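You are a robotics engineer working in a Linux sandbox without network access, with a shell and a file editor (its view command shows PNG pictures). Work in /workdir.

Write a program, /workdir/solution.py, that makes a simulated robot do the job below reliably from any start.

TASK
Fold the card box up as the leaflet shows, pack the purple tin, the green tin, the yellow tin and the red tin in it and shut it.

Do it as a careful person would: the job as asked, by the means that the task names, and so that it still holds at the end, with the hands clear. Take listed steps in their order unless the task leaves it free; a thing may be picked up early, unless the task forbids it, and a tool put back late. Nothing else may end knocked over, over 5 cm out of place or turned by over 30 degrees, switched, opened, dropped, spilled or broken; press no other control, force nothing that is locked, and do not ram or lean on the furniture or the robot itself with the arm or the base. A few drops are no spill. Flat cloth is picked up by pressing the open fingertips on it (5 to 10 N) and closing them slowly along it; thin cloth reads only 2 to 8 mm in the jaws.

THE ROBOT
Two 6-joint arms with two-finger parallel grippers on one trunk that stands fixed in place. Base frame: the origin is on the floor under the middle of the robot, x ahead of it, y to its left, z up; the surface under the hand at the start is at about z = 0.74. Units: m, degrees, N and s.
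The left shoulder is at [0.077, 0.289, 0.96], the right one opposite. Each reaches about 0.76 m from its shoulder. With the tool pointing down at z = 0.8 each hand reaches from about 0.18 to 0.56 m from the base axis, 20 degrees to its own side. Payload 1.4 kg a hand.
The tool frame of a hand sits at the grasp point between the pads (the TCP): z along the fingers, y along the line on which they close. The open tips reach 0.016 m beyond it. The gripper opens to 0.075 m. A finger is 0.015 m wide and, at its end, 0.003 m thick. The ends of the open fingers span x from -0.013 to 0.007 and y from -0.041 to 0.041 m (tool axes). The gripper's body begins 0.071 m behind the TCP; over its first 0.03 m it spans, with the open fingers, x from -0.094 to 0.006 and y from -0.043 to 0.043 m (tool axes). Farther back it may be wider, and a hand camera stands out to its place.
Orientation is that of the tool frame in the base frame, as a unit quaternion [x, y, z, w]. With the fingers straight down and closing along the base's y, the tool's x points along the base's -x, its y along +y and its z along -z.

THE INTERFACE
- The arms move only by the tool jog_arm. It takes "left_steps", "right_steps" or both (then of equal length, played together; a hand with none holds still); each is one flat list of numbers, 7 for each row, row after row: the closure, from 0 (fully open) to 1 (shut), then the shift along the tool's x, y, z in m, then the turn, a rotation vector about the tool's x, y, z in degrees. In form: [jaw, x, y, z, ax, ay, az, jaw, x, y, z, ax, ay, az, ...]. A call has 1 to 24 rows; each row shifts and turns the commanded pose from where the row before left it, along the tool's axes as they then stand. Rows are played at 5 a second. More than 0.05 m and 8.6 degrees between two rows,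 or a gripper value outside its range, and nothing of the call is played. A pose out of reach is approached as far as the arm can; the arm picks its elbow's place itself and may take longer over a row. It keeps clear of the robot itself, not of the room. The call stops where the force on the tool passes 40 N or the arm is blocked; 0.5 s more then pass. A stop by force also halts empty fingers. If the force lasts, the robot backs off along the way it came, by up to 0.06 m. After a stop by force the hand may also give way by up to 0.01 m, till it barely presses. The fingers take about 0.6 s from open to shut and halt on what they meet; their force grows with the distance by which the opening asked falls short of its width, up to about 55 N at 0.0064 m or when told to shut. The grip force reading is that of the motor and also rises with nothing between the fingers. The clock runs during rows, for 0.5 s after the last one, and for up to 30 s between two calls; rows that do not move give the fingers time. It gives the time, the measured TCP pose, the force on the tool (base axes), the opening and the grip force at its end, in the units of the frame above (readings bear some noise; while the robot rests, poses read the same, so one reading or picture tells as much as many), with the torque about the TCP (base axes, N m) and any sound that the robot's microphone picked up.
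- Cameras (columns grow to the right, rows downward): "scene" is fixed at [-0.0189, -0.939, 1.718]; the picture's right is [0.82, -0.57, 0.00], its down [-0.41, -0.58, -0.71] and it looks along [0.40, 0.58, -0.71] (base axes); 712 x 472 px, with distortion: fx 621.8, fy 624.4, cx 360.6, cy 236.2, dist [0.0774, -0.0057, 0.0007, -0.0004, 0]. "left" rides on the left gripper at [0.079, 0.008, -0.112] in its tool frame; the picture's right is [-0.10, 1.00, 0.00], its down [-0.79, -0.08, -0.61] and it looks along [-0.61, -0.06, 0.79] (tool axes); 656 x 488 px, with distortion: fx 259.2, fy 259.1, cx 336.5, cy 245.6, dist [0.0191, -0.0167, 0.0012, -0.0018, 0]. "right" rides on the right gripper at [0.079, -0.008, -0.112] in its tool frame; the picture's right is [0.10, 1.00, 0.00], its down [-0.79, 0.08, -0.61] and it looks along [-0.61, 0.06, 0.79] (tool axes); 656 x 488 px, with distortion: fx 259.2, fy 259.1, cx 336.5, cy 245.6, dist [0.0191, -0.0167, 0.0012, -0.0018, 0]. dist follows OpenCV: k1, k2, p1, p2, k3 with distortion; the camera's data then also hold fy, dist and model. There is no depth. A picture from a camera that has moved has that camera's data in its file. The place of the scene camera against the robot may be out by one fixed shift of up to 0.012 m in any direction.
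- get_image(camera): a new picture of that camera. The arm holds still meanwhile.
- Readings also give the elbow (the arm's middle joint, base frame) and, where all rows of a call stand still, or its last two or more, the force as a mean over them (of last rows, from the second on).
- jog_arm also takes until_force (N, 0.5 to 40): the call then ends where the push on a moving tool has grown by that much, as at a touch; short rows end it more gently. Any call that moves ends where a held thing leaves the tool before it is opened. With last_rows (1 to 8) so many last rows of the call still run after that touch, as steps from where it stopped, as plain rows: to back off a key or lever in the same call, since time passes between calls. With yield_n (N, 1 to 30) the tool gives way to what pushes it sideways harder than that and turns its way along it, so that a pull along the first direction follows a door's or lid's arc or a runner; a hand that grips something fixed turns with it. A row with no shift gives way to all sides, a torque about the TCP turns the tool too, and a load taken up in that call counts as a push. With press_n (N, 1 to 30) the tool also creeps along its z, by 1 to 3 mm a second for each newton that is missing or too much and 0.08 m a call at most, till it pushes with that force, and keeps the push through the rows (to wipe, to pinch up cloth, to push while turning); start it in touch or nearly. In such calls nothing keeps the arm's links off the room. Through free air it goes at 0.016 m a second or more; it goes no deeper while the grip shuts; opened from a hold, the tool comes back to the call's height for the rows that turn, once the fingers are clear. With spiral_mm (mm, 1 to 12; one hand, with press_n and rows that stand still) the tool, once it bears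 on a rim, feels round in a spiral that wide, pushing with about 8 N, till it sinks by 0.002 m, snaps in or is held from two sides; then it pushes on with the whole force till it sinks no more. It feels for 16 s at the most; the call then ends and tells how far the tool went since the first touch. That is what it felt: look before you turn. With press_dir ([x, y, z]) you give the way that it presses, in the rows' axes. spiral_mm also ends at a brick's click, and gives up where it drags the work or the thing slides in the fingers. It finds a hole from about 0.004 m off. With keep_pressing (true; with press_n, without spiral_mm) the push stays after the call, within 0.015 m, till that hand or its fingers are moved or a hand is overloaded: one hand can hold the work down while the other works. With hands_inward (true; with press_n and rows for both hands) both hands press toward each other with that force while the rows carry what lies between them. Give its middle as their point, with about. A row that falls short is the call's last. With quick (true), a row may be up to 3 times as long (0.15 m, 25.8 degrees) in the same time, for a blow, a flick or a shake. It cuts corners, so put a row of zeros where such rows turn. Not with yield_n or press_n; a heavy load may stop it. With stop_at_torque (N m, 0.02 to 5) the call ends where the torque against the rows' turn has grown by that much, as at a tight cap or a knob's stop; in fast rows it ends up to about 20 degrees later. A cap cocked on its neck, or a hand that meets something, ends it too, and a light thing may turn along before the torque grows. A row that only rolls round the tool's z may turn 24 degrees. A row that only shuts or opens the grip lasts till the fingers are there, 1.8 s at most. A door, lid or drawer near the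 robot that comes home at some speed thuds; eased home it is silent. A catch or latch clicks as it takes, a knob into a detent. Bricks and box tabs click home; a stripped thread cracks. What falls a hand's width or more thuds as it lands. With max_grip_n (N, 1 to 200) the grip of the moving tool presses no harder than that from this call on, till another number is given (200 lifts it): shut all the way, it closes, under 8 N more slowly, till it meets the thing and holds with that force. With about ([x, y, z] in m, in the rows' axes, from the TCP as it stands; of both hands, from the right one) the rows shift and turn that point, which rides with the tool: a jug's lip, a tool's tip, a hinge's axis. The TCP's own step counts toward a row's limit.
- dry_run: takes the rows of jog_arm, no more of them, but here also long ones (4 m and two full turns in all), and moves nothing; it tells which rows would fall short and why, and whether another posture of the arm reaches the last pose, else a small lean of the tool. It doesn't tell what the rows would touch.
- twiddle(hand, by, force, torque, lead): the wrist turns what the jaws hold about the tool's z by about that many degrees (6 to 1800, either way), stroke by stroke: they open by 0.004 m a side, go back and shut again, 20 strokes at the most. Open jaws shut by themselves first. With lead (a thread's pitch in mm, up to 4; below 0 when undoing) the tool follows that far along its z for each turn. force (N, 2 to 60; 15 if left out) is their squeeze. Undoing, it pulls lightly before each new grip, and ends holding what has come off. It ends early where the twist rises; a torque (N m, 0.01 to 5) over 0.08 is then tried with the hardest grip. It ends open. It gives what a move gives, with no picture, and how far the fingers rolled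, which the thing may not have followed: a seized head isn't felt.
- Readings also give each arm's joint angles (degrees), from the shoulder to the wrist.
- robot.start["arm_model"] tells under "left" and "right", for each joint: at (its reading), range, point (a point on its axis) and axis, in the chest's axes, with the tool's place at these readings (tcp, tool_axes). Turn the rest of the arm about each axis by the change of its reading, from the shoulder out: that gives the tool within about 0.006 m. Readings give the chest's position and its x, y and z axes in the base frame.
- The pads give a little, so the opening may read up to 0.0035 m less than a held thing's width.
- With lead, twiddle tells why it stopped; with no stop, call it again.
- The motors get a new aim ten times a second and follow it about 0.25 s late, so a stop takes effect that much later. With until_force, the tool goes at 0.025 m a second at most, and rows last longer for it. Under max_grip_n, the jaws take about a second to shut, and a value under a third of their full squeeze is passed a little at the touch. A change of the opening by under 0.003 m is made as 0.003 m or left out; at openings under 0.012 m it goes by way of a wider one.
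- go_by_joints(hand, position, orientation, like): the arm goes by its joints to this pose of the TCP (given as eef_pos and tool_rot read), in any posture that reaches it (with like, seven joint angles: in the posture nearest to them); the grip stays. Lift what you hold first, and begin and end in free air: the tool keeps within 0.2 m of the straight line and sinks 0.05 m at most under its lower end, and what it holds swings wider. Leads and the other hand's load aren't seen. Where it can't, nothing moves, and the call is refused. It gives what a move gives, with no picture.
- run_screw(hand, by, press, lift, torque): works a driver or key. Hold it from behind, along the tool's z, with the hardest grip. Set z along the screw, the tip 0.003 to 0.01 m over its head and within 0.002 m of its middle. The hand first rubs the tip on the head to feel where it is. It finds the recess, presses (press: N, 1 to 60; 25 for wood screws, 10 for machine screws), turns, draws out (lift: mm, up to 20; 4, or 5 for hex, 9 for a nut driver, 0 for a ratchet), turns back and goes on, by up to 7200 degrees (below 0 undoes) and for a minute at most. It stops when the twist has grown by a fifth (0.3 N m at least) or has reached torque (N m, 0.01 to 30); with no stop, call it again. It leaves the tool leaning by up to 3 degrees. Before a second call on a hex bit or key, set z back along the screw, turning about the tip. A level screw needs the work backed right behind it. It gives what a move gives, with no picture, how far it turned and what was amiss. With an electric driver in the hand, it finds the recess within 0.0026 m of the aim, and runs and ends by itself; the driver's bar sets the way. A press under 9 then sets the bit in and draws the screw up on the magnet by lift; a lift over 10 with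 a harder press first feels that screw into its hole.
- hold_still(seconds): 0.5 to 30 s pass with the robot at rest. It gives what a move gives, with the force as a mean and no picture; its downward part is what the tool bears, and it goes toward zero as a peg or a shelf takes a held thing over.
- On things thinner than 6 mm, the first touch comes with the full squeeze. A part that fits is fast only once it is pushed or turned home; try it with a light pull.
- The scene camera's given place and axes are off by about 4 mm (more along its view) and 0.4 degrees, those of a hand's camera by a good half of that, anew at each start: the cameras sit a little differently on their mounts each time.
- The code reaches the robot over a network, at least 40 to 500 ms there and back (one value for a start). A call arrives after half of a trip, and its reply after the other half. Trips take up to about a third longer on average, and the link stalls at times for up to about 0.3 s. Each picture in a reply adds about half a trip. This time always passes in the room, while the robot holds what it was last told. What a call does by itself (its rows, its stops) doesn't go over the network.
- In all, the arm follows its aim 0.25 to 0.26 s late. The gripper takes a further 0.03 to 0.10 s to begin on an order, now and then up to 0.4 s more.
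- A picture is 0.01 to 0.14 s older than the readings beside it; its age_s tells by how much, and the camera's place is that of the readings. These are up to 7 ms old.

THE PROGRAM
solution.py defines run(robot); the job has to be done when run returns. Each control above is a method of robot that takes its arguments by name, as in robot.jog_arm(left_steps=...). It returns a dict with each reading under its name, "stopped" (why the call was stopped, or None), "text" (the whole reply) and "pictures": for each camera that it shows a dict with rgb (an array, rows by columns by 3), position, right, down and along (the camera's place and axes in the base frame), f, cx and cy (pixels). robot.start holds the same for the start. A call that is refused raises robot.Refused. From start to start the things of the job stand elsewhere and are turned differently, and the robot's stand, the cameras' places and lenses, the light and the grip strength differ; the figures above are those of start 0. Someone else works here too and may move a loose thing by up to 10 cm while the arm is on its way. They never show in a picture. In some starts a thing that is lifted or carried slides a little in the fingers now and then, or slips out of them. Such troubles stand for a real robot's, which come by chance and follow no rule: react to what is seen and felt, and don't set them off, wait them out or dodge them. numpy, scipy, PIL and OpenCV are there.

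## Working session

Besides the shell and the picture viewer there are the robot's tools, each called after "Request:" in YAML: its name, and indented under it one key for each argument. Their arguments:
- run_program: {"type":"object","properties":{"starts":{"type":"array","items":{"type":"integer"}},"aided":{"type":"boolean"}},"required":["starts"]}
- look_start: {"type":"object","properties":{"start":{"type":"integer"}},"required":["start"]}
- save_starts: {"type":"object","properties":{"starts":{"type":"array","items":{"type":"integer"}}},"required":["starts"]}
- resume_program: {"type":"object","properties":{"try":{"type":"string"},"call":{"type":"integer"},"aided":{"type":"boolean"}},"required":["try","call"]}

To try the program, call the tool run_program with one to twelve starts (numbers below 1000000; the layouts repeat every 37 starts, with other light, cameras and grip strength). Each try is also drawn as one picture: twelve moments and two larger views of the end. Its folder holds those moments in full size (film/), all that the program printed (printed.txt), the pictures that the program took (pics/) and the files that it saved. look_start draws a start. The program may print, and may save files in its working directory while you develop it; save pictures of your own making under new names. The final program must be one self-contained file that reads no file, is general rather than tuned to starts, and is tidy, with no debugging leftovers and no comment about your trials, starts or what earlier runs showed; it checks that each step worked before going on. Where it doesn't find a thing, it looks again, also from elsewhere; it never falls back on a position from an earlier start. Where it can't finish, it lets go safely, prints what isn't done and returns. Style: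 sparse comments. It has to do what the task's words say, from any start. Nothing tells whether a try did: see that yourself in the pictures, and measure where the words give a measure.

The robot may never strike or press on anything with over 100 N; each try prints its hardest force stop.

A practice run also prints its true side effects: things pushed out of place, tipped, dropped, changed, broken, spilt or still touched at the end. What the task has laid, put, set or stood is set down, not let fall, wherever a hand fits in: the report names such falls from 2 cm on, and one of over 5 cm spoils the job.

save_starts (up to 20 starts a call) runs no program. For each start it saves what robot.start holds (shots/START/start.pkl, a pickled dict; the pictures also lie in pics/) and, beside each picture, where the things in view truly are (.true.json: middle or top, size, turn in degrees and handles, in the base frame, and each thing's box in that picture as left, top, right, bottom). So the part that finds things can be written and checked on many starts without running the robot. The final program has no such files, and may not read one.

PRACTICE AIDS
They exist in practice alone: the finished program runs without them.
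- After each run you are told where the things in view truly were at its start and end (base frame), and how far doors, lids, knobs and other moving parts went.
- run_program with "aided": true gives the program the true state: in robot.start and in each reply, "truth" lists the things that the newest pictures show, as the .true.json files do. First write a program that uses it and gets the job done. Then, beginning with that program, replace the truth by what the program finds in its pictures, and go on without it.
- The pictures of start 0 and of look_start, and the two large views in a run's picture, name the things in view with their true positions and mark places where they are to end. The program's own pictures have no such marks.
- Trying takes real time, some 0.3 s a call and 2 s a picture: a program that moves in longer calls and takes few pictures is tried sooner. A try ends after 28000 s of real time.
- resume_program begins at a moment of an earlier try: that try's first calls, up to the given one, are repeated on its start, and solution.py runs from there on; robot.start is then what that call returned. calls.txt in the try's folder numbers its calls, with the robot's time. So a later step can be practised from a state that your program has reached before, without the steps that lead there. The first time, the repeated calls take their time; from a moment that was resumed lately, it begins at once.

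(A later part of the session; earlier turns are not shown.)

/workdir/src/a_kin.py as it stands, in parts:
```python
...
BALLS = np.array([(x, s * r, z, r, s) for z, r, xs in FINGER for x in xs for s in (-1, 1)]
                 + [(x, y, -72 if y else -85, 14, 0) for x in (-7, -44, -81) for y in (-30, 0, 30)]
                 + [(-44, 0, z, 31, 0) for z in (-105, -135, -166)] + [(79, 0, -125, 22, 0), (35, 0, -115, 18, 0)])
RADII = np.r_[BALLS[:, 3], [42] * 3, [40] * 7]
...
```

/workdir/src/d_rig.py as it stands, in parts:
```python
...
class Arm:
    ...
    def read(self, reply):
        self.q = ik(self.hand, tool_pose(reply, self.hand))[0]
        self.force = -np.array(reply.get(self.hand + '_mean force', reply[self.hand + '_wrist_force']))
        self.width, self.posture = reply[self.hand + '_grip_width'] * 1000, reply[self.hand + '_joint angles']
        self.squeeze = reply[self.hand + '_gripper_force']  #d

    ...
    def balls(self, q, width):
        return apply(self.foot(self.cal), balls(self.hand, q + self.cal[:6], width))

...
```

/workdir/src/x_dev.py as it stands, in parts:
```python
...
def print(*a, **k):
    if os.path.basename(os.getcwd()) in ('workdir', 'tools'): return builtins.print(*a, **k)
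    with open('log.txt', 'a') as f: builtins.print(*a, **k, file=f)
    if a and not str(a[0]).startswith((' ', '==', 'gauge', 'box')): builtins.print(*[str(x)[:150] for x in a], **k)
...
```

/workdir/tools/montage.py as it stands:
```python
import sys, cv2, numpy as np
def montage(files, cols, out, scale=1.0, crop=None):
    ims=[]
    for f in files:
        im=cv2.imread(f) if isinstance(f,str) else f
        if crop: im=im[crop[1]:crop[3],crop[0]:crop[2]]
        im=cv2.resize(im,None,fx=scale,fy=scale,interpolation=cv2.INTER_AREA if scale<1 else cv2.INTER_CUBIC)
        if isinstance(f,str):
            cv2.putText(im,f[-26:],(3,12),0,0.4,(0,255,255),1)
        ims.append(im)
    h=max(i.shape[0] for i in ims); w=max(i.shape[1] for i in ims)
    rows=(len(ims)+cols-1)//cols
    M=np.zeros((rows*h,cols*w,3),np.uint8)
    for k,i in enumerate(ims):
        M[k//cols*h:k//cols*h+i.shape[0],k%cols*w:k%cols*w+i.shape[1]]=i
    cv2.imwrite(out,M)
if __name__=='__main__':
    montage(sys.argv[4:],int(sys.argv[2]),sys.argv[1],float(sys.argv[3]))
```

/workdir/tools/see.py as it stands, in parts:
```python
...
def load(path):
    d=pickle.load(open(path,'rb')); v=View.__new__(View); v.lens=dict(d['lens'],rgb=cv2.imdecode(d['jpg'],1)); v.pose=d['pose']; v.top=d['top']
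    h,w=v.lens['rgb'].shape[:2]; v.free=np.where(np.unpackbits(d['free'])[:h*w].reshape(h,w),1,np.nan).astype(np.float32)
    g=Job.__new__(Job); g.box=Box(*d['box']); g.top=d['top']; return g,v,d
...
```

```bash
cd /workdir; sed -n 9,70p runs/096_start15/log.txt | cut -c1-200
```

```text
  land right -2.5 F -0.9 -> -6.9 [-1.2  0.1 -1.5] sag -0.2
  hold right [ 19. -64.   1.] tilt 25 [  0.   1. -25.]
    0 R 76.3 polar 7 lag [-1.  4. -5.] [ 2. -2. -2.]
    2 R 69.7 polar 8 lag [-2.  6. -5.] [ 3. -1. -1.]
    4 R 57.3 polar 8 lag [ 1.  5. -4.] [ 4. -4. -1.]
    6 R 56.3 polar 12 lag [-0.  2.  4.] [-0. -3.  2.]
    8 R 56.6 polar 21 lag [-1.  0.  6.] [ 0. -2.  4.]
    10 R 57.6 polar 36 lag [-0. -1.  5.] [-1. -3.  2.]
    12 R 58.7 polar 52 lag [-1. -1.  3.] [ 1. -2.  2.]
    14 R 59.7 polar 68 lag [1. 0. 1.] [-0. -4.  0.]
    16 R 60.9 polar 82 lag [ 2.  0. -0.] [ 2. -4. -0.] front=76 top=4 inner=43 nfe=86 ffe=88 ns=80 fs=80
    0 R 67.9 polar 92 lag [ 0.  1. -1.] [ 2. -2. -1.]
    2 R 74.1 polar 100 lag [ 2.  0. -2.] [ 2. -2. -0.]
    4 R 79.9 polar 106 lag [ 1. -0. -2.] [ 2. -3. -1.]
    6 R 82.8 polar 112 lag [ 0. -0.  1.] [ 2. -2. -2.]
    8 R 81.9 polar 117 lag [-0.  2. -0.] [ 2. -2. -3.]
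    10 R 75.9 polar 121 lag [-1.  1.  2.] [ 3. -2. -4.]
    12 R 71.5 polar 123 lag [-1.  1.  1.] [ 3. -1. -4.]
    14 R 67.0 polar 126 lag [-0.  1. -1.] [ 1. -2. -5.]
    16 R 64.1 polar 128 lag [-1.  2. -5.] [  1.  -2. -11.] front=91 top=11 inner=100 nfe=91 ffe=91 ns=81 fs=81
    18 R 61.4 polar 129 lag [ -1.   5. -10.] [ -0.   0. -16.]
    20 R 55.1 polar 126 lag [ -1.   4. -14.] [ -2.  -0. -22.] front=90 top=14 inner=113 nfe=90 ffe=90 ns=83 fs=83
    22 R 49.4 polar 122 lag [ -1.   5. -17.] [  1.  -1. -26.]
    24 R 40.9 polar 122 lag [ -2.   4. -15.] [  6.  -1. -26.] front=90 top=34 inner=118 nfe=90 ffe=90 ns=86 fs=86
 slid left stopped in row 2 (le
    26 R 14.4 polar 144 lag [ 9. -2.  7.] [-1.  4. -1.] front=90 top=51 inner=122 nfe=90 ffe=90 ns=88 fs=88
  rolled w 10.2 d(2 6 -0.3) t1 ns=88 nfe=90 inner=121 top=57 front=90 fbe=-1 fs=88
  astray right True [0.5 2.5 0.3 0.8 2.  0.8]
  astray right False [ 0.  -0.2 -0.1  0.5  0.1  0.1]
  look #461 right 43/65 fix [ 7.7 -0.8  0.7] d(0 2 0.2) t1 
  land right -2.5 F -0.5 -> -4.1 [ 0.1  0.6 -0.8] sag -0.5
  pressed [ -4.9 -51.4  51. ] [ -1.   0. -33.] heard: click, click d(-1 2 0.3) inner=100 top=80 fbe=-1
  clicked d(-1 2 0.3) inner=100 top=80 fbe=-1
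  land left 3.5 F -1.6 -> -8.2 [-1.6  2.9  5. ] sag -1.2
  both [-2.  29.3 59.5] [  2.   1. -20.] [ -1.  -1. -32.] d(-1 2 0.3) inner=91 top=90 fbe=-1
```

```bash
cd /workdir; grep -n -B4 -A7 "STOP" runs/094_start0/log.txt | grep -v "astray\|checkpoint" | cut -c1-230 | head -120
```

```text
11-  cal left 130 135 [-4.   1.9 -8.7 -0.1  0.4  0.3] rms 0.60
12-  cal left 106 109 [ 0.3 -6.9 -2.2  0.   0.5  0.2] rms 0.63
13-  cal left 91 113 [ 1.8 -3.2 -4.2 -0.1 -0.3 -0.6] rms 0.62
14-  cal left 93 97 [-0.4  3.3  0.   0.3  0.5  0.2] rms 0.62
15:STOP left left hand out of reach, approached as far as the arm can: row 8 (row 8: the arm would meet the other arm; short by 0.011 m and 5.0 degrees)
16-  at call 35 ['begin1956', 'survey952', 'go782', 'travel793'] q [-67.  57.  50.  53. -43. -90.] now [-65.  54.  57.  46. -38. -91.] trunk 2.03 F [ 2. -4.  0.] w 75
19-  cal left 150 164 [ 0.2  0.2  0.5  0.  -0.2  0. ] rms 0.61
20-  cal left 101 104 [-2.1  2.5 -0.1  0.4  0.2  0.1] rms 0.61
21-  seek leaflet [ 698. -261.] 1.10
22-  edge 180 [ 324. -201.] 0.78
--
60-  look #110 right 53/67 fix [4.5 2.5 1.1] d(-6 -2 -0.5) 
61-  land right -8 F -1.1 -> -5.1 [ 5.3  0.1 -0.4] sag 7.0
62:STOP right stopped in row 3 (right hand): the force on the tool passed its limit at 43 N (the readings are from after the stop); the commanded pose is now the measured one
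63-  at call 119 ['perform1688', 'act1750', 'pry1269', 'bear1261'] q [ -2.  92.  16.  73. -12.  94.] now [ -2.  88.  17.  77. -27.  93.] trunk 2.19 F [  9.   7. -36.] w 75
64-fold the far side: the right arm was stopped
67-  inspect #127 left 127/151 25/44 fix [-5.  -6.5  1. ] d(-1 2 0.2) fs=63/0 ffe=0/0 fbe=-1/0
68-  inspect #129 left 130/165 38/40 fix [-2.6 -4.2 -0.1] d(-4 -1 -0.0) fs=-2/0 ffe=-2/0 fbe=0/0
--
159-  down 3 w 9.3 [  3.  -2. -18.] [  0.   2. -30.] heard: click, click
160-  clicked d(-0 1 0.3) top=95 inner=86
161-  land left -0.5 F -1.2 -> -5.5 [-2.2  0.9  3.2] sag 2.5
162-  both [-5.2 28.5 60.3] [ -1.  -1. -21.] [  1.   2. -36.] d(-0 1 0.3) top=95 inner=86
163:STOP left left hand out of reach, approached as far as the arm can: row 3 (row 3: the arm would meet the other arm; short by 0.003 m and 0.0 degrees)
164-  at call 387 ['act1788', 'roll_front1426', 'latch1465', 'let_go1237'] q [-58.  44.  79.  37. -31. -52.] now [-58.  44.  80.  36. -31. -52.] trunk 3.06 F [1. 1. 2.] w 30
165-fold the front wall: the left arm was stopped
166:STOP left left hand out of reach, approached as far as the arm can: row 1 (row 1: the arm would meet the other arm; short by 0.012 m and 0.0 degrees)
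167-  at call 389 ['front1790', 'until1681', 'withdraw888', 'move718'] q [-58.  43.  79.  38. -31. -52.] now [-58.  44.  79.  37. -31. -52.] trunk 2.92 F [-2.  3. -0.] w 42
172-  inspect #398 right 99/110 64/66 fix [-0.5  6.3  0.7] d(-1 2 -0.3) front=88/90 top=94/95 inner=88/85
--
263-  look #638 right 57/58 fix [0.2 0.9 0.6] d(-1 -0 0.1) 
264-  land left -8 F -1.1 -> -5.1 [ 7.9 -5.3  1.1] sag 2.7
265-  hold left [  26. -165.    8.] tilt 45 [ -0.   2. -26.]
266-  over d(1 0 -0.1) t2 fw=172
267:STOP right right hand out of reach, approached as far as the arm can: row 12 (row 12: the arm would meet the other arm; short by 0.011 m and 5.0 degrees)
268-  at call 664 ['inspect1113', 'go780', 'park787', 'travel793'] q [-12.  13.  95.  78.  -2.  20.] now [-13.  16.  93.  77.  -2.  24.] trunk 11.25 F [-2.  1. -0.] w 68
269:STOP left left hand out of reach, approached as far as the arm can: row 1 (row 1: the arm would meet the other arm; short by 0.009 m and 1.0 degrees)
270-  at call 665 ['until1682', '<lambda>1757', 'inspect1115', 'withdraw885'] q [-65.  85.  16.  47. -33. -37.] now [-65.  82.  20.  46. -33. -37.] trunk 2.25 F [-1.  3.  1.] w 62
271:STOP right right hand out of reach, approached as far as the arm can: row 1 (row 1: the arm would meet the other arm; short by 0.005 m and 3.0 degrees)
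272-  at call 668 ['inspect1113', 'go780', 'park787', 'travel793'] q [-14.  13.  91.  82.  -2.  17.] now [-14.  15.  90.  83.  -2.  19.] trunk 11.60 F [-3.  1. -1.] w 75
273:STOP right right hand out of reach, approached as far as the arm can: row 3 (row 3: joint 4 at its end (1 is at the shoulder); short by 0.005 m and 0.0 degrees)
274-  at call 672 ['<lambda>1757', 'inspect1115', 'withdraw888', 'move718'] q [-17.  16.  83.  89.  -2.  16.] now [-17.  15.  84.  87.  -2.  15.] trunk 11.68 F [ 2. -1.  2.] w 75
277-  inspect #676 left 130/143 21/21 fix [ 2.3 -0.6 -0.6] d(-2 1 0.1) fw=95/96
279-== fold the tuck
280-  arrange -0.01 -> 0.12 ('near side', array([410., -80.]), -5)
```

```bash
cd /workdir; cat src/e_eyes.py
```

```text
# The way, in the tool's axes, in which the camera has a clear view past the fingers.
GAZE = np.array([-0.235, 0, 0.972])
RAW_CAMERA, CAMERA, PLACE = [10] * 3 + [2.5] * 3, [2] * 3 + [0.5] * 3, [5, 5, 2]
Sighting = namedtuple('Sighting', 'hand q box weight place lens')


class Lookout(Rig):
    """Finds the things, calibrates the arms on the flat blank and keeps track of the box."""

    def __init__(self, robot):
        super().__init__(robot)
        self.sightings, self.places, self.top, self.doing = [], [], None, 'find the things'

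    def view(self, hand, q=None, lens=None):
        arm, other = self.arms[hand], self.arms[OTHER[hand]]
        q = arm.links if q is None else q
        return View(lens or arm.lens, arm.camera(q), np.vstack([arm.balls(q, arm.width), other.balls(other.links, other.width)]), self.top)

    def picture(self, hand):
        return self.view(hand, lens=self.call('get_image', camera=hand)['pictures'][hand])

    def sights(self, hand, targets, distances):
        """Joint angles in easy reach at which the hand's camera has one of the targets in plain view."""
        arm = self.arms[hand]
        index, roll, tilt, toward, far = (a[:, 0] for a in grid(range(len(targets)), range(-180, 180, 30), [12, 30, 45], range(0, 360, 45), distances))
        poses = placed(shift(*np.array(targets)[index].T) @ ori(roll, tilt, toward), arm.mount[:3, 3] + far[:, None] * GAZE)
        score = self.rate(hand, poses[:, None], GAPE, rise=0)
        return arm.solve(poses[(score > 0.9) & (apply(poses, TIP)[:, 2] > TABLE + 45)])[0]

    def find_blank(self):
        guess = shift(390, -100, TABLE)
        for attempt in range(4):
            views = {hand: self.picture(hand) for hand in HANDS}
            places = [locate([view], box_shape(Box(guess), view), guess, (200, 260, 45), (15, 5))[0] for view in views.values()]
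            fits = [fit_box(view, Box(place), RAW_CAMERA + [0] * 3, {}) for view, place in zip(views.values(), places)]
            best = np.argmax([fit.matched.sum() * sound(fit, 1) if fit else 0 for fit in fits])
            if sound(fits[best], 85):
                self.box, self.places = Box(places[best]), [places[best]]
                for hand in (HANDS[best], HANDS[1 - best]):
                    self.calibrate(hand, views[hand].lens)
                return
            for hand, arm in self.arms.items():
                self.move(hand, shift(z=20) @ arm.goal @ rz(20 * (-1) ** attempt * (attempt + 1) * SIDE[hand]))
        raise Trouble('found no flat box')

    def survey(self):
        """Looks at the blank in postures as unlike as may be."""
        x, y = self.box.pose[:2, 3]
        self.fixtures.update(leaflet=leaflet_solid(shift(x + 130, y, TABLE)), wall=wall_solid(min(y - 350, -450)))
        for hand in ('right', 'left'):
            arm, taken = self.arms[hand], len(self.sightings)
            targets = apply(self.box.pose, [(0, y + 70 * SIDE[hand], 0) for y in (-70, 30)])
            options = self.sights(hand, targets, [230, 310])
            tried, scale = [arm.q], np.array([2, 2, 2, 1, 1, 0.6])
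            while len(self.sightings) < taken + 7 and len(tried) < 12 and len(options):
                i = np.argmax(cdist(options * scale, tried * scale).min(1))
                q, options = options[i], np.delete(options, i, 0)
                view = self.view(hand, q)
                if view.outline(self.box, view.pose).seen.sum() > 90:
                    tried.append(q)
                    with suppress(Trouble):
                        self.go(hand, arm.true(q))
                        self.calibrate(hand, self.picture(hand).lens)
            if len(self.sightings) < taken + 4:
                raise Trouble(f'the {hand} camera lost the flat box')

    def look_around(self):
        """Finds the leaflet, the table's edges and the tins."""
        x, y = self.box.pose[:2, 3]
        views = [View(s.lens, self.arms[s.hand].camera(s.q), self.arms[s.hand].balls(s.q, GAPE)) for s in self.sightings]
        for hand in HANDS:
            self.park(hand)
        scene = self.call('get_image', camera='scene')['pictures']['scene']
        wide = views + [View(scene, camera_pose(scene), np.vstack([arm.balls(arm.q, arm.width) for arm in self.arms.values()]))]
        foot = self.seek('leaflet', wide, leaflet_shape(), shift(x + 200, y, TABLE), (120, 180, 12), (10, 3))
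        # The table reaches at least as far as the blank.
        blank = apply(self.box.pose, RIM)
        edges = []
        for heading, least in ((180, x - 130), (-90, blank[:, 1].min() + 20), (90, blank[:, 1].max() + 40)):
            axis = heading % 180 // 90
            guess = shift(*((least, y) if axis == 0 else (x, least)), TABLE) @ rz(heading) @ shift(80)
            pose, score = locate(wide, edge_shape(150 if axis else 280), guess, (130 * (1 - axis), 130 * axis, 0))
            print('  edge', heading, pose[:2, 3].round(), '%.2f' % score)  #d
            edges.append(pose[axis, 3] if score > 0.15 else least)
        self.top = np.array([edges[:2], (foot[0, 3], edges[2])])
        self.fixtures.update(leaflet=leaflet_solid(foot), wall=wall_solid(edges[1] - 20))
        views += self.glance(np.array([foot[0, 3] - 130, edges[2] - 70, TABLE]))
        for colour in HUES:
            self.find_tin(colour, views)

    def calibrate(self, hand, lens):
        arm = self.arms[hand]
        view = self.view(hand, lens=lens)
        fit = fit_box(view, self.box, RAW_CAMERA + [0] * 3, {})
        if not sound(fit, 70):
            place = locate([view], box_shape(self.box, view), self.box.pose, (130, 130, 30))[0]
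            fit = fit_box(view, Box(place), RAW_CAMERA + [0] * 3, {})
            if not sound(fit, 70):
                return
            if norm((place - self.box.pose)[:2, 3]) > 25:
                self.box = Box(place)
                self.places.append(place)
        weight = np.linalg.cholesky(inv(fit.covariance[:6, :6] + np.diag([1.0] * 3 + [0.17 ** 2] * 3))).T
        self.sightings.append(Sighting(hand, arm.q.copy(), inv(fit.camera) @ fit.box.pose, weight, len(self.places) - 1, lens))

        def unpack(z):
            return dict(zip(HANDS, z[:36].reshape(2, 18))), np.array(self.places) @ shift(z[36::3], z[37::3]) @ rz(z[38::3])

        def residual(z):
            cal, places = unpack(z)
            misses = [s.weight @ untwist(s.box @ inv(places[s.place]) @ self.arms[s.hand].camera(s.q, cal[s.hand])) for s in self.sightings]
            return np.concatenate([z[:36] / np.tile(CAL_SPREAD, 2)] + misses)

        guess = np.concatenate([self.arms[h].cal for h in HANDS] + [np.zeros(3 * len(self.places))])
        z = least_squares(residual, guess, loss='soft_l1', f_scale=2.0, x_scale=np.r_[CAL_SPREAD, CAL_SPREAD, [5, 5, 1] * len(self.places)], max_nfev=8).x
        print('  cal', hand, fit.matched.sum(), fit.seen.sum(), untwist(inv(view.pose) @ fit.camera).round(1), 'rms %.2f' % residual(z)[36:].std())  #d
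        cal, places = unpack(z)
        self.box.pose, self.places = places[-1], list(places)
        for arm in self.arms.values():
            arm.cal = cal[arm.hand]

    def glance(self, target):
        """A picture of a place from as steep above as may be, if there is one to be had."""
        hand = 'left' if target[1] > -80 else 'right'
        arm, options = self.arms[hand], self.sights(hand, [target], [260, 330])
        if len(options) == 0:
            return []
        steepness = -unit(target - arm.camera(options)[:, :3, 3])[:, 2]
        self.go(hand, arm.true(options[np.argmax(steepness - norm(options - arm.q, axis=1) / 1000)]), GAPE)
        return [self.picture(hand)]

    def seek(self, what, views, shape, guess, spans, steps=(10, 3)):
        """Finds a thing in the pictures at hand, or else in new ones from elsewhere."""
        views = list(views)
        for attempt in range(5):
            pose, score = locate(views, shape, guess, spans, steps) if views else (guess, 0)
            print('  seek', what, pose[:2, 3].round(), '%.2f' % score)  #d
            if score > 0.15 or attempt == 4:
                break
            views += self.glance(guess[:3, 3] + np.r_[spans[:2], 0] * [(0, 0.7, 0), (-0.3, 0, 0), (0, -0.6, 0), (0.4, 0.6, 0)][attempt])
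        if score <= 0.15:
            raise Trouble('found no ' + what)
        return pose

    def find_tin(self, colour, views=()):
        self.tins.pop(colour, None)
        spans = np.r_[(self.top[1] - self.top[0]) / 2 + [30, 60], 0]
        self.tins[colour] = self.seek(colour + ' tin', views, tin_shape(colour), shift(*self.top.mean(0) + [30, 0], TABLE), spans, (7, 3))[:3, 3]

    def on_table(self, points, margin):
        return ((points[..., :2] > self.top[0] + margin) & (points[..., :2] < self.top[1] + [99, -margin])).all(-1)

    def doubts(self, loose=()):
        bent = [name for name, angle in self.box.angles.items() if angle or (name.endswith('ear') and self.box.angles[PANELS[name].parent] > 40)]
        return {name: 3 for name in bent + ['lid'] * ('back' in bent)} | {name: 4 for name in loose}

    def accept(self, fit):
        least = {name: -40 if name.endswith('ear') else 0 for name in PANELS} | (dict(back=0.5, lid=-5) if self.box.angles['back'] else {})
        self.box = Box(fit.box.pose, {name: max(float(angle), least[name]) for name, angle in fit.box.angles.items()})

    def refit(self, view, doubts, without=()):
        """Fits the box where it was, or where it has been moved to."""
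        def worth(fit):
            return fit.matched.sum() - 0.4 * fit.seen.sum() if sound(fit, 15) else 0

        best = fit_box(view, self.box, CAMERA + PLACE, doubts, without)
        if sound(best, 25, share=0.76):
            return best
        wide = fit_box(view, self.box, CAMERA + [18, 18, 4], doubts, without)
        for pose in [locate([view], box_shape(self.box, view), self.box.pose, (130, 130, 30))[0]] + ([wide.box.pose] if wide else []):
            fit = fit_box(view, Box(pose, self.box.angles), CAMERA + PLACE, doubts, without)
            if worth(fit) > 1.1 * worth(best) + 4:
                best = fit
        return best

    def look(self, hand):
        """Looks at the box from where the hand is about to work. Gives the move that sets planned poses right."""
        view = self.picture(hand)
        fit = self.refit(view, self.doubts())
        self.record('look', hand, view, fit)  #d
        if not sound(fit, 15):
            if fit and fit.matched.sum() < 0.4 * fit.seen.sum() > 16:
                raise Trouble('the box does not look as it did')
            return np.eye(4)
        if norm(apply(inv(self.box.pose) @ fit.box.pose, RIM) - RIM, axis=1).mean() > 14:
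            self.box.pose = fit.box.pose
            raise Trouble('the box has been moved')
        error = view.pose @ inv(fit.camera) @ fit.box.pose @ inv(self.box.pose)
        tip = apply(self.arms[hand].pose, TIP) - [0, 0, 25]
        self.box.pose = fit.box.pose
        return placed(shift(*apply(error, tip)) @ rz(yaw_of(error)), tip)

    def vantage(self, names, tried):
        """The hand and posture from which these creases and the box's place would be measured best."""
        wanted = moved_by(names) if names else moved_by(['base'])
        target = rim_points(panel_poses(self.box, np.eye(4)))[0][wanted].mean(0)
        target += 0.25 * (self.box.pose[:3, 3] - target)
        doubts, rated = self.doubts(names) | {name: 30 for name in names}, []
        spread = np.r_[CAMERA, PLACE, list(doubts.values())]
        for hand, arm in self.arms.items():
            options = self.sights(hand, [target], [210, 280])
            for q in np.random.default_rng(len(tried)).permutation(options)[:22]:
                view = self.view(hand, q)
                outline = view.outline(self.box, view.pose)
                J = slopes(view, self.box, view.pose, list(doubts), np.zeros(len(spread)), outline)
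                weight = np.where(outline.on_table, 0.3, np.where(CUT & (outline.cut > 1.5), 0.2, 0.02))[outline.seen]
                left = np.sqrt(np.diag(inv(J.T @ (J * weight[:, None]) + np.diag(spread ** -2.0))))
                cost = sum(left[9 + list(doubts).index(name)] for name in names) / max(len(names), 1) + left[6:9].sum() / 3
                cost += 20 / (1 + np.sum(outline.seen & wanted & CUT)) + 200 / (1 + outline.seen.sum()) + norm(q - arm.q) / 250
                cost += 3 * np.clip(1 - np.median(outline.slant[wanted]) / 0.35, 0, 1) * bool(names)
                rated.append((cost + 5 * sum(norm(view.pose[:3, 3] - eye) < 100 for eye in tried), hand, q))
        if not rated:
            raise Trouble('found no place to look from')
        return min(rated, key=lambda option: option[0])[1:]

    def inspect(self, *scans):
        """Measures the box's place and some creases. Each scan gives rows of angles that these might have."""
        names, tried, faint = [name for angles in scans for name in angles], [], []
        for _ in range(6):
            hand, q = self.vantage(names, tried)
            tried.append(self.arms[hand].camera(q)[:3, 3])
            try:
                self.go(hand, self.arms[hand].true(q))
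            except Trouble:
                self.withdraw()
                continue
            view = self.picture(hand)
            fit = self.measure(view, scans)
            self.record('inspect', hand, view, fit, scans)  #d
            if sound(fit, 30) and all(sound(fit, 6, moved_by(angles), 0.4) for angles in scans):
                found = np.array([fit.box.angles[name] for name in names])
                if all(sound(fit, 6, moved_by(angles), 0.62) for angles in scans) or any(abs(found - earlier).max() < 5 for earlier in faint):
                    return self.accept(fit)
                faint.append(found)
        raise Trouble('could not make out the box')

    def measure(self, view, scans):
        names = [name for angles in scans for name in angles]
        steady = {name: doubt for name, doubt in self.doubts().items() if name not in names}
        fit = self.refit(view, steady, names)
        if not sound(fit, 20):
            return None
        box = fit.box
        for i, angles in enumerate(scans):
            box = box.but(scan(view, box, fit.camera, angles, [name for later in scans[i + 1:] for name in later]))
        return fit_box(view, box, CAMERA + PLACE, self.doubts(names))
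```

```bash
cd /workdir; sed -n '54,72p;259,279p' runs/094_start0/log.txt | cut -c1-200; grep -n "purple" runs/094_start0/log.txt | tail -12 | cut -c1-100; tail -32 runs/094_start0/log.txt | cut -c1-230
```

```text
== fold the far side
  why left reach[0]=-13.20 j6[0]=-0.30 trunk[2]=0.43
  plan start the far side 0.48 cost 0.42 right
  v 0 facing -1 cant 25 most 32
  astray right False [ 0.  -1.   2.9 -2.2 -0.6  0.6]
  astray right False [-0.1 -0.8  2.  -1.7 -0.5  0.3]
  look #110 right 53/67 fix [4.5 2.5 1.1] d(-6 -2 -0.5) 
  land right -8 F -1.1 -> -5.1 [ 5.3  0.1 -0.4] sag 7.0
STOP right stopped in row 3 (right hand): the force on the tool passed its limit at 43 N (the readings are from after the stop); the commanded pose is now the measured one
  at call 119 ['perform1688', 'act1750', 'pry1269', 'bear1261'] q [ -2.  92.  16.  73. -12.  94.] now [ -2.  88.  17.  77. -27.  93.] trunk 2.19 F [  9.   7. -36.] w 75
fold the far side: the right arm was stopped
  astray left True [-0.7 -0.2 -0.6  0.4 -0.  -0.7]
  astray left False [-0.1 -0.1 -0.2  0.3 -0.1 -0.1]
  inspect #127 left 127/151 25/44 fix [-5.  -6.5  1. ] d(-1 2 0.2) fs=63/0 ffe=0/0 fbe=-1/0
  inspect #129 left 130/165 38/40 fix [-2.6 -4.2 -0.1] d(-4 -1 -0.0) fs=-2/0 ffe=-2/0 fbe=0/0
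  checkpoint 129 cpu 24
== fold the far side
  why left reach[0]=-13.47 j6[0]=-0.29 trunk[2]=0.38
  plan start the far side 0.47 cost 0.47 right
  look #629 left 104/135 fix [-1.2  0.6 -0.7] d(1 0 0.1) 
  inspect #636 left 210/255 fix [ 1.  -1.4  0.5] d(-1 0 0.2) 
  plan fold the far wing 1.06 cost 0.74 work 1.50 hold 1.06 gap 1.09
  v [-5.] facing [-1] lean [-15] cant [0] wide [1]
  look #638 right 57/58 fix [0.2 0.9 0.6] d(-1 -0 0.1) 
  land left -8 F -1.1 -> -5.1 [ 7.9 -5.3  1.1] sag 2.7
  hold left [  26. -165.    8.] tilt 45 [ -0.   2. -26.]
  over d(1 0 -0.1) t2 fw=172
STOP right right hand out of reach, approached as far as the arm can: row 12 (row 12: the arm would meet the other arm; short by 0.011 m and 5.0 degrees)
  at call 664 ['inspect1113', 'go780', 'park787', 'travel793'] q [-12.  13.  95.  78.  -2.  20.] now [-13.  16.  93.  77.  -2.  24.] trunk 11.25 F [-2.  1. -0.] w 68
STOP left left hand out of reach, approached as far as the arm can: row 1 (row 1: the arm would meet the other arm; short by 0.009 m and 1.0 degrees)
  at call 665 ['until1682', '<lambda>1757', 'inspect1115', 'withdraw885'] q [-65.  85.  16.  47. -33. -37.] now [-65.  82.  20.  46. -33. -37.] trunk 2.25 F [-1.  3.  1.] w 62
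STOP right right hand out of reach, approached as far as the arm can: row 1 (row 1: the arm would meet the other arm; short by 0.005 m and 3.0 degrees)
  at call 668 ['inspect1113', 'go780', 'park787', 'travel793'] q [-14.  13.  91.  82.  -2.  17.] now [-14.  15.  90.  83.  -2.  19.] trunk 11.60 F [-3.  1. -1.] w 75
STOP right right hand out of reach, approached as far as the arm can: row 3 (row 3: joint 4 at its end (1 is at the shoulder); short by 0.005 m and 0.0 degrees)
  at call 672 ['<lambda>1757', 'inspect1115', 'withdraw888', 'move718'] q [-17.  16.  83.  89.  -2.  16.] now [-17.  15.  84.  87.  -2.  15.] trunk 11.68 F [ 2. -1.  2.] w 75
  astray left True [-0.3  0.4 -0.6  0.6 -0.2 -0. ]
  astray left False [-0.3  0.2 -0.1  0.8 -0.2  0.1]
  inspect #676 left 130/143 21/21 fix [ 2.3 -0.6 -0.6] d(-2 1 0.1) fw=95/96
  checkpoint 676 cpu 117
== fold the tuck
322:  seek purple tin [ 541. -262.] 0.00
325:  seek purple tin [426.  60.] 0.70
327:== pack the purple tin
328:  plan move the purple tin 0.91 cost 0.07 left
332:  tin purple 0.71 [-0.2  2.8]
335:  tin purple 0.71 [-12.6   7.2]
336:  seek purple tin [ 541. -262.] 0.00
337:  seek purple tin [ 312. -708.] 0.00
338:  seek purple tin [ 312. -708.] 0.00
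339:  seek purple tin [ 312. -708.] 0.00
340:  seek purple tin [ 312. -708.] 0.00
341:NOT DONE pack the purple tin found no purple tin
   lag left 8 [ 6. -5.  6.] [ 2. -5. -4.]
   lag left 18 [-1.  2. -8.] [  6.  -4. -11.]
  over d(-1 -92 -0.2) t94 nbe=91 back=91 lid=3 fbe=91
  inspect #769 right 215/262 68/82 fix [-0.2  0.6 -0.5] d(0 1 -0.2) back=33/33 fbe=83/91~ fw=93/96
  checkpoint 769 cpu 129
== pack the purple tin
  plan move the purple tin 1.12 cost 0.00 left
  roll [45] tilt [0] spin [0]
  tin purple 0.71 [-0.2  4.4]
 slid left stopped in row 6 (le
pack the purple tin: the left arm was stopped
  seek purple tin [ 541. -262.] 0.00
  astray left True [-0.1  0.2  0.1 -0.2  0.1 -0.4]
  astray left False [-0.1 -0.2  0.4 -0.5  0.  -0.3]
  seek purple tin [426.  60.] 0.70
  checkpoint 784 cpu 130
== pack the purple tin
  plan move the purple tin 0.91 cost 0.07 left
  astray right True [-0.1 -0.1 -0.3  0.9 -0.7 -0.3]
  astray right False [ 0.  -0.1 -0.2  0.8 -0.4 -0.3]
  roll [45] tilt [0] spin [30]
  tin purple 0.71 [-0.2  2.8]
  held w 54.5 d(0 1 -0.3) 
  land left -5 F 0.3 -> -5.2 [ 3.4 -3.3  6.3] sag 8.6
  tin purple 0.71 [-12.6   7.2]
  seek purple tin [ 541. -262.] 0.00
  seek purple tin [ 312. -708.] 0.00
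  seek purple tin [ 312. -708.] 0.00
  seek purple tin [ 312. -708.] 0.00
  seek purple tin [ 312. -708.] 0.00
NOT DONE pack the purple tin found no purple tin
  end d(0 1 -0.2) fw=96 {'ns': 89, 'nfe': 90, 'nbe': 84, 'front': 89, 'back': 33, 'top': 89, 'inner': 90, 'nw': 95, 'fs': 89, 'lid': 0, 'tuck': 62, 'fw': 96, 'fbe': 84, 'ffe': 90}
```

```bash
cd /workdir; sed -n 95,205p src/a_kin.py; grep -h "would meet the other" runs/0[6-9]*/log.txt -A1 | grep "at call" | cut -c1-200 | wc -l
```

```text
def grid(*axes):
    """All combinations of the values, one column for each axis."""
    return [a.reshape(-1, 1) for a in np.meshgrid(*axes, indexing='ij')]


def along(T, *vector):
    return (T[..., :3, :3] @ np.stack(np.broadcast_arrays(*vector), -1)[..., None].astype(float))[..., 0]


def placed(R, point):
    """Poses turned as R that have this point of the tool at R's origin."""
    return R @ shift(*np.moveaxis(-np.asarray(point, float), -1, 0))


def yaw_of(T):
    return atan(T[..., 1, 0], T[..., 0, 0])


DOWN = ry(180)


def ori(roll=0, tilt=0, toward=0):
    """Fingers down, rolled about the vertical, then the tips leaned by tilt toward a heading."""
    return rz(toward) @ ry(-tilt) @ rz(roll - toward) @ DOWN


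# The arms. Joint angles are in the right arm's sense for both.

UPPER, FORE, FORE_BEND, WRIST = 264.0, np.hypot(245, 60), atan(60, 245), 74.0
TOOL = ry(90) @ shift(43.9, 0, 166.3)
LOWEST = np.array([-148, -88, 2, -88, -88, -118])
HIGHEST = np.array([148, 118, 175, 88, 88, 118])
STIFFNESS = np.array([5760.0, 6110, 4890, 244, 244, 192])
STICTION = np.array([0.08, 0.2, 0.1, 0.4, 0.42, 0.5])
FLEX = np.array([0.25, 0.38, 0.38, 0.18, 0.18, 0.05])
GAPE = 75.0
TIP = np.array([0, 0, 16.0])


def shoulder(hand):
    return shift(60, 300 * SIDE[hand], 960)


def chain(hand, q):
    """The frame of each joint, and the tool's."""
    q = np.moveaxis(q, -1, 0)
    frames = [shoulder(hand) @ rz(q[0])]
    for link in (shift(20) @ ry(q[1]), shift(z=UPPER) @ ry(q[2]), shift(-60, 0, 245) @ ry(q[3] - 90),
                 shift(WRIST) @ rz(-q[4]), rx(q[5]), TOOL):
        frames.append(frames[-1] @ link)
    return frames


def fk(hand, q):
    return chain(hand, q)[-1]


def ik(hand, T):
    """Joint angles for a tool pose, and how far the wrist is within full stretch."""
    hub = inv(shoulder(hand)) @ T @ inv(TOOL)
    x, y, z = np.moveaxis(hub[..., :3, 3], -1, 0)
    yaw = atan(y, x)
    M = rz(-yaw) @ hub
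    pitch = (atan(-M[..., 2, 0], M[..., 0, 0]) + 90) % 360 - 90
    swing = -np.degrees(np.arcsin(np.clip(M[..., 1, 0], -1, 1)))
    M = rz(swing) @ ry(-pitch) @ M
    r, z = np.hypot(x, y) - 20 - WRIST * cos(pitch), z + WRIST * sin(pitch)
    bend = np.degrees(np.arccos(np.clip((r * r + z * z - UPPER ** 2 - FORE ** 2) / (2 * UPPER * FORE), -1, 1)))
    lift, elbow = atan(r, z) - atan(FORE * sin(bend), UPPER + FORE * cos(bend)), bend + FORE_BEND
    q = np.stack([yaw, lift, elbow, pitch + 90 - lift - elbow, swing, atan(M[..., 2, 1], M[..., 1, 1])], -1)
    return q, UPPER + FORE - np.hypot(r, z)


def compliance(hand, q, point):
    """How far each joint yields for each newton along x, y and z at a point of the tool."""
    frames = chain(hand, q)
    place = (frames[-1] @ shift(*np.moveaxis(point, -1, 0)))[..., :3, 3]
    levers = [sign * np.cross(F[..., :3, axis], place - F[..., :3, 3])
              for F, axis, sign in zip(frames, (2, 1, 1, 1, 2, 0), (1, 1, 1, 1, -1, 1))]
    return np.stack(levers, -2) / STIFFNESS[:, None]


def tool_pose(reply, hand):
    return frame(Rotation.from_quat(reply[hand + '_tool_rot']).as_matrix(), np.multiply(reply[hand + '_eef_pos'], 1000))


def camera_pose(picture):
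    u, _, v = np.linalg.svd(np.array([picture['right'], picture['down'], picture['along']], float).T)
    return frame(u @ v, np.multiply(picture['position'], 1000))


# A hand as balls: x, y, z, radius, and with which finger (-1, 0, 1) the ball moves.
FINGER = [(14, 1.8, (5, -1, -6)), (8, 2.5, (4.5, -4, -12)), (0, 3.2, (4, -7, -18)), (-9, 4.5, (2.5, -12, -26)),
          (-20, 6, (1, -12, -24, -36)), (-33, 8.5, (-1.5, -18, -34, -50)), (-52, 12, (-5, -28, -51, -74))]
BALLS = np.array([(x, s * r, z, r, s) for z, r, xs in FINGER for x in xs for s in (-1, 1)]
                 + [(x, y, -72 if y else -85, 14, 0) for x in (-7, -44, -81) for y in (-30, 0, 30)]
                 + [(-44, 0, z, 31, 0) for z in (-105, -135, -166)] + [(79, 0, -125, 22, 0), (35, 0, -115, 18, 0)])
RADII = np.r_[BALLS[:, 3], [42] * 3, [40] * 7]
FROM_TIP = np.r_[norm(BALLS[:, [0, 2]] - TIP[[0, 2]], axis=1), [200] * 10]
BULKY = RADII > 8
ON_FINGER = np.r_[BALLS[:, 4] != 0, [False] * 10]


def balls(hand, q, width):
    frames = chain(hand, q)
    tool = frames[-1]
    spread = (np.asarray(width)[..., None] / 2 * BALLS[:, 4])[..., None] * tool[..., None, :3, 1]
    wrist = apply(frames[3], [(WRIST, 0, 50), (35, 0, 50), (0, 0, 0)])
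    fore = apply(frames[2], [(-60, 0, z) for z in (200, 150, 100, 50)] + [(0, 0, 0)])
    upper = apply(frames[1], [(0, 0, 200), (0, 0, 130)])
    return np.concatenate([apply(tool, BALLS[:, :3]) + spread, wrist, fore, upper], -2)
8
```

```bash
cd /workdir; ls runs/094_start0 | grep -v "^see_\|^at_"; sed -n '387,389p;664,665p' runs/094_start0/calls.txt | cut -c1-300; grep -l "would meet the other" runs/*/log.txt runs/*/printed.txt; cat tools/lib.py; cat tools/see.py | head -30
```

```text
calls.txt
film
film.png
log.txt
pics
printed.txt
solution.py
387 736.8 s jog_arm
388 738.1 s jog_arm
389 739.0 s jog_arm
664 1241.2 s jog_arm
665 1242.6 s jog_arm
runs/093_start0/log.txt
runs/094_start0/log.txt
runs/005_start1/printed.txt
runs/008_start1/printed.txt
runs/027_start1/printed.txt
runs/029_start1/printed.txt
runs/035_start1/printed.txt
runs/048_start1/printed.txt
runs/069_start14/printed.txt
runs/093_start0/printed.txt
runs/094_start0/printed.txt
import sys; sys.path.insert(0,'/workdir/tools')
import glob, pickle, time
from dev import loadpic, truth, boxpose
from montage import montage
for _f in sorted(glob.glob('/workdir/src/[a-x]_*.py')): exec(compile(open(_f).read(),_f,'exec'))
def startdata(s):
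    st=pickle.load(open(f'/workdir/shots/{s}/start.pkl','rb')); c,a=boxpose(truth(s))
    return st, shift(c[0]*1000,c[1]*1000,TABLE)@rz(np.degrees(a))
def startview(st,cam):
    B={h:balls(h,ik(h,tool_pose(st,h))[0],75) for h in HANDS}; o=[cam,OTHER[cam]] if cam in HANDS else HANDS
    return View(st['pictures'][cam],camera_pose(st['pictures'][cam]),np.vstack([B[h] for h in o]))
def draw(view,box=None,camera=None,text='',scale=1):
    im=view.lens['rgb'][:,:,::-1].copy(); im[np.isnan(view.free)]//=2; im[np.isnan(view.free),0]+=50
    im=cv2.resize(im,None,fx=scale,fy=scale,interpolation=cv2.INTER_CUBIC)
    if box is not None:
        o=view.outline(box,view.pose if camera is None else camera)
        for p,op in zip(o.pixels[o.seen],o.open[o.seen]): cv2.circle(im,tuple(((p+.5)*scale*16-8).astype(int)),20,(0,255,0) if op else (255,255,0),-1,cv2.LINE_AA,4)
    cv2.putText(im,text,(3,18),0,0.6,(0,255,255),2); return im
"""Replays saved looks. load(path) -> (job-like, view, data)."""
exec(open('/workdir/tools/lib.py').read())
def load(path):
    d=pickle.load(open(path,'rb')); v=View.__new__(View); v.lens=dict(d['lens'],rgb=cv2.imdecode(d['jpg'],1)); v.pose=d['pose']; v.top=d['top']
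    h,w=v.lens['rgb'].shape[:2]; v.free=np.where(np.unpackbits(d['free'])[:h*w].reshape(h,w),1,np.nan).astype(np.float32)
    g=Job.__new__(Job); g.box=Box(*d['box']); g.top=d['top']; return g,v,d
def show(v,fit,text='',scale=1,box=None):
    im=v.lens['rgb'][:,:,::-1].copy(); im=(255*(im/np.percentile(im,99.5)).clip(0,1)**0.8).astype(np.uint8); im[np.isnan(v.free),0]//=2
    im=cv2.resize(im,None,fx=scale,fy=scale,interpolation=cv2.INTER_CUBIC)
    if fit is not None:
        o=v.outline(box or fit.box,fit.camera)
        for p,m in zip(o.pixels[o.seen],fit.matched[o.seen]): cv2.circle(im,tuple(((p+.5)*scale*16-8).astype(int)),20,(0,255,0) if m else (0,0,255),-1,cv2.LINE_AA,4)
    cv2.putText(im,text,(3,18),0,0.6,(0,255,255),2); return im
def redo(g,v,d):
    return g.measure(v,d['scans']) if d['kind']=='inspect' else fit_box(v,g.box,CAMERA+PLACE,g.doubts())
if __name__=='__main__':
    ims=[]
    for a in sys.argv[2:]:
        g,v,d=load(glob.glob('/workdir/runs/%s/see_%04d.pkl'%(sys.argv[1],int(a)))[0]); ims.append(show(v,redo(g,v,d) if d['kind']!='tin' else None,a))
    ims+=[ims[0]*0]*(len(ims)%2); cv2.imwrite('/workdir/tmp/m.png',np.vstack([np.hstack(ims[i:i+2]) for i in range(0,len(ims),2)]))
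```

```bash
cd /workdir; grep -A1 "would meet the other" runs/093_start0/log.txt | cut -c1-200; grep -B3 "would meet the other" runs/093_start0/log.txt | cut -c1-150; cat > tmp/gap.py <<'E'
exec(open('/workdir/tools/lib.py').read())
names=['f%d'%i for i in range(len(BALLS)-14)]+['body%d'%i for i in range(9)]+['mot0','mot1','mot2','cam','camb','w0','w1','w2','fo0','fo1','fo2','fo3','elb','up0','up1']
names=names[-len(RADII):]
for ql,wl,qr,wr in [([-65,82,20,46,-33,-37],62,[-13,16,93,77,-2,24],68),([-65,82,20,46,-33,-37],62,[-14,15,90,83,-2,19],75),([-65,85,16,47,-33,-37],62,[-13,16,93,77,-2,24],68),([-65,82,20,46,-33,-37],62,[-12,13,95,78,-2,20],68)]:
    a,b=balls('left',np.array(ql,float),wl),balls('right',np.array(qr,float),wr)
    d=cdist(a,b)-RADII[:,None]-RADII
    print([(names[i],names[j],round(d[i,j]),a[i].round().tolist(),b[j].round().tolist()) for i,j in zip(*np.unravel_index(np.argsort(d,axis=None)[:2],d.shape))])
d=pickle.load(open('runs/094_start0/at_676.pkl','rb')); print({h:a['cal'].round(1) for h,a in d['arms'].items()})
E
OMP_NUM_THREADS=1 python3 tmp/gap.py
```

```text
STOP left left hand out of reach, approached as far as the arm can: row 4 (row 4: the arm would meet the other arm; short by 0.014 m and 0.0 degrees)
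  at call 758 ['<lambda>1743', 'inspect1110', 'go782', 'travel793'] q [-59.  81.  25.  31. -18.  -8.] now [-59.  79.  33.  23. -19. -10.] trunk 2.88 F [-0.  0.  2.] w 62
STOP left left hand out of reach, approached as far as the arm can: row 1 (row 1: the arm would meet the other arm; short by 0.01 m and 0.0 degrees)
  at call 760 ['<lambda>1743', 'inspect1112', 'withdraw886', 'move718'] q [-59.  75.  37.  22. -19.  -9.] now [-59.  78.  33.  24. -19.  -9.] trunk 4.01 F [-4.  5.  1.] w 74
  at call 754 ['carry_on1969', 'flap1743', 'until1667', 'withdraw883'] q [-64.  96.  14.  24. -22. -15.] now [-64.  98.  18.  22. -23. -15.] trunk -0.
  astray right True [-0.3  0.5 -1.2 15.6  2.2 -4.5]
  astray right False [ 0.1  0.1  0.6 -0.3  0.3  0.1]
STOP left left hand out of reach, approached as far as the arm can: row 4 (row 4: the arm would meet the other arm; short by 0.014 m and 0.0 degrees)
  at call 758 ['<lambda>1743', 'inspect1110', 'go782', 'travel793'] q [-59.  81.  25.  31. -18.  -8.] now [-59.  79.  33.  23. -19. -10.] trunk 2.88 F
STOP left left hand out of reach, approached as far as the arm can: row 1 (row 1: the arm would meet the other arm; short by 0.01 m and 0.0 degrees)
[('w0', 'f19', 18, [320.0, -258.0, 968.0], [359.0, -308.0, 965.0]), ('w0', 'f13', 18, [320.0, -258.0, 968.0], [356.0, -308.0, 957.0])]
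[('w0', 'f7', 10, [320.0, -258.0, 968.0], [340.0, -308.0, 970.0]), ('w0', 'f1', 10, [320.0, -258.0, 968.0], [339.0, -308.0, 964.0])]
[('w0', 'f13', 15, [321.0, -259.0, 959.0], [356.0, -308.0, 957.0]), ('w0', 'f7', 16, [321.0, -259.0, 959.0], [355.0, -307.0, 949.0])]
[('w0', 'f13', 3, [320.0, -258.0, 968.0], [340.0, -301.0, 965.0]), ('w0', 'f19', 3, [320.0, -258.0, 968.0], [343.0, -301.0, 974.0])]
{'left': array([-0. ,  1. , -0.2, -3.3,  3. ,  0.7,  1. ,  0.2, -5.2, -0.1,  0.2,
        0.1, -0. ,  1.8,  6.3,  0.4, -0.3, -0. ]), 'right': array([-0.2, -0.2,  0.6, -2.4,  2.8, -0.4, -0.1, -0.2,  1.5,  0.1,  0.1,
        0.1,  0. , -1.8,  2.7,  0.3,  0.2, -0. ])}
```

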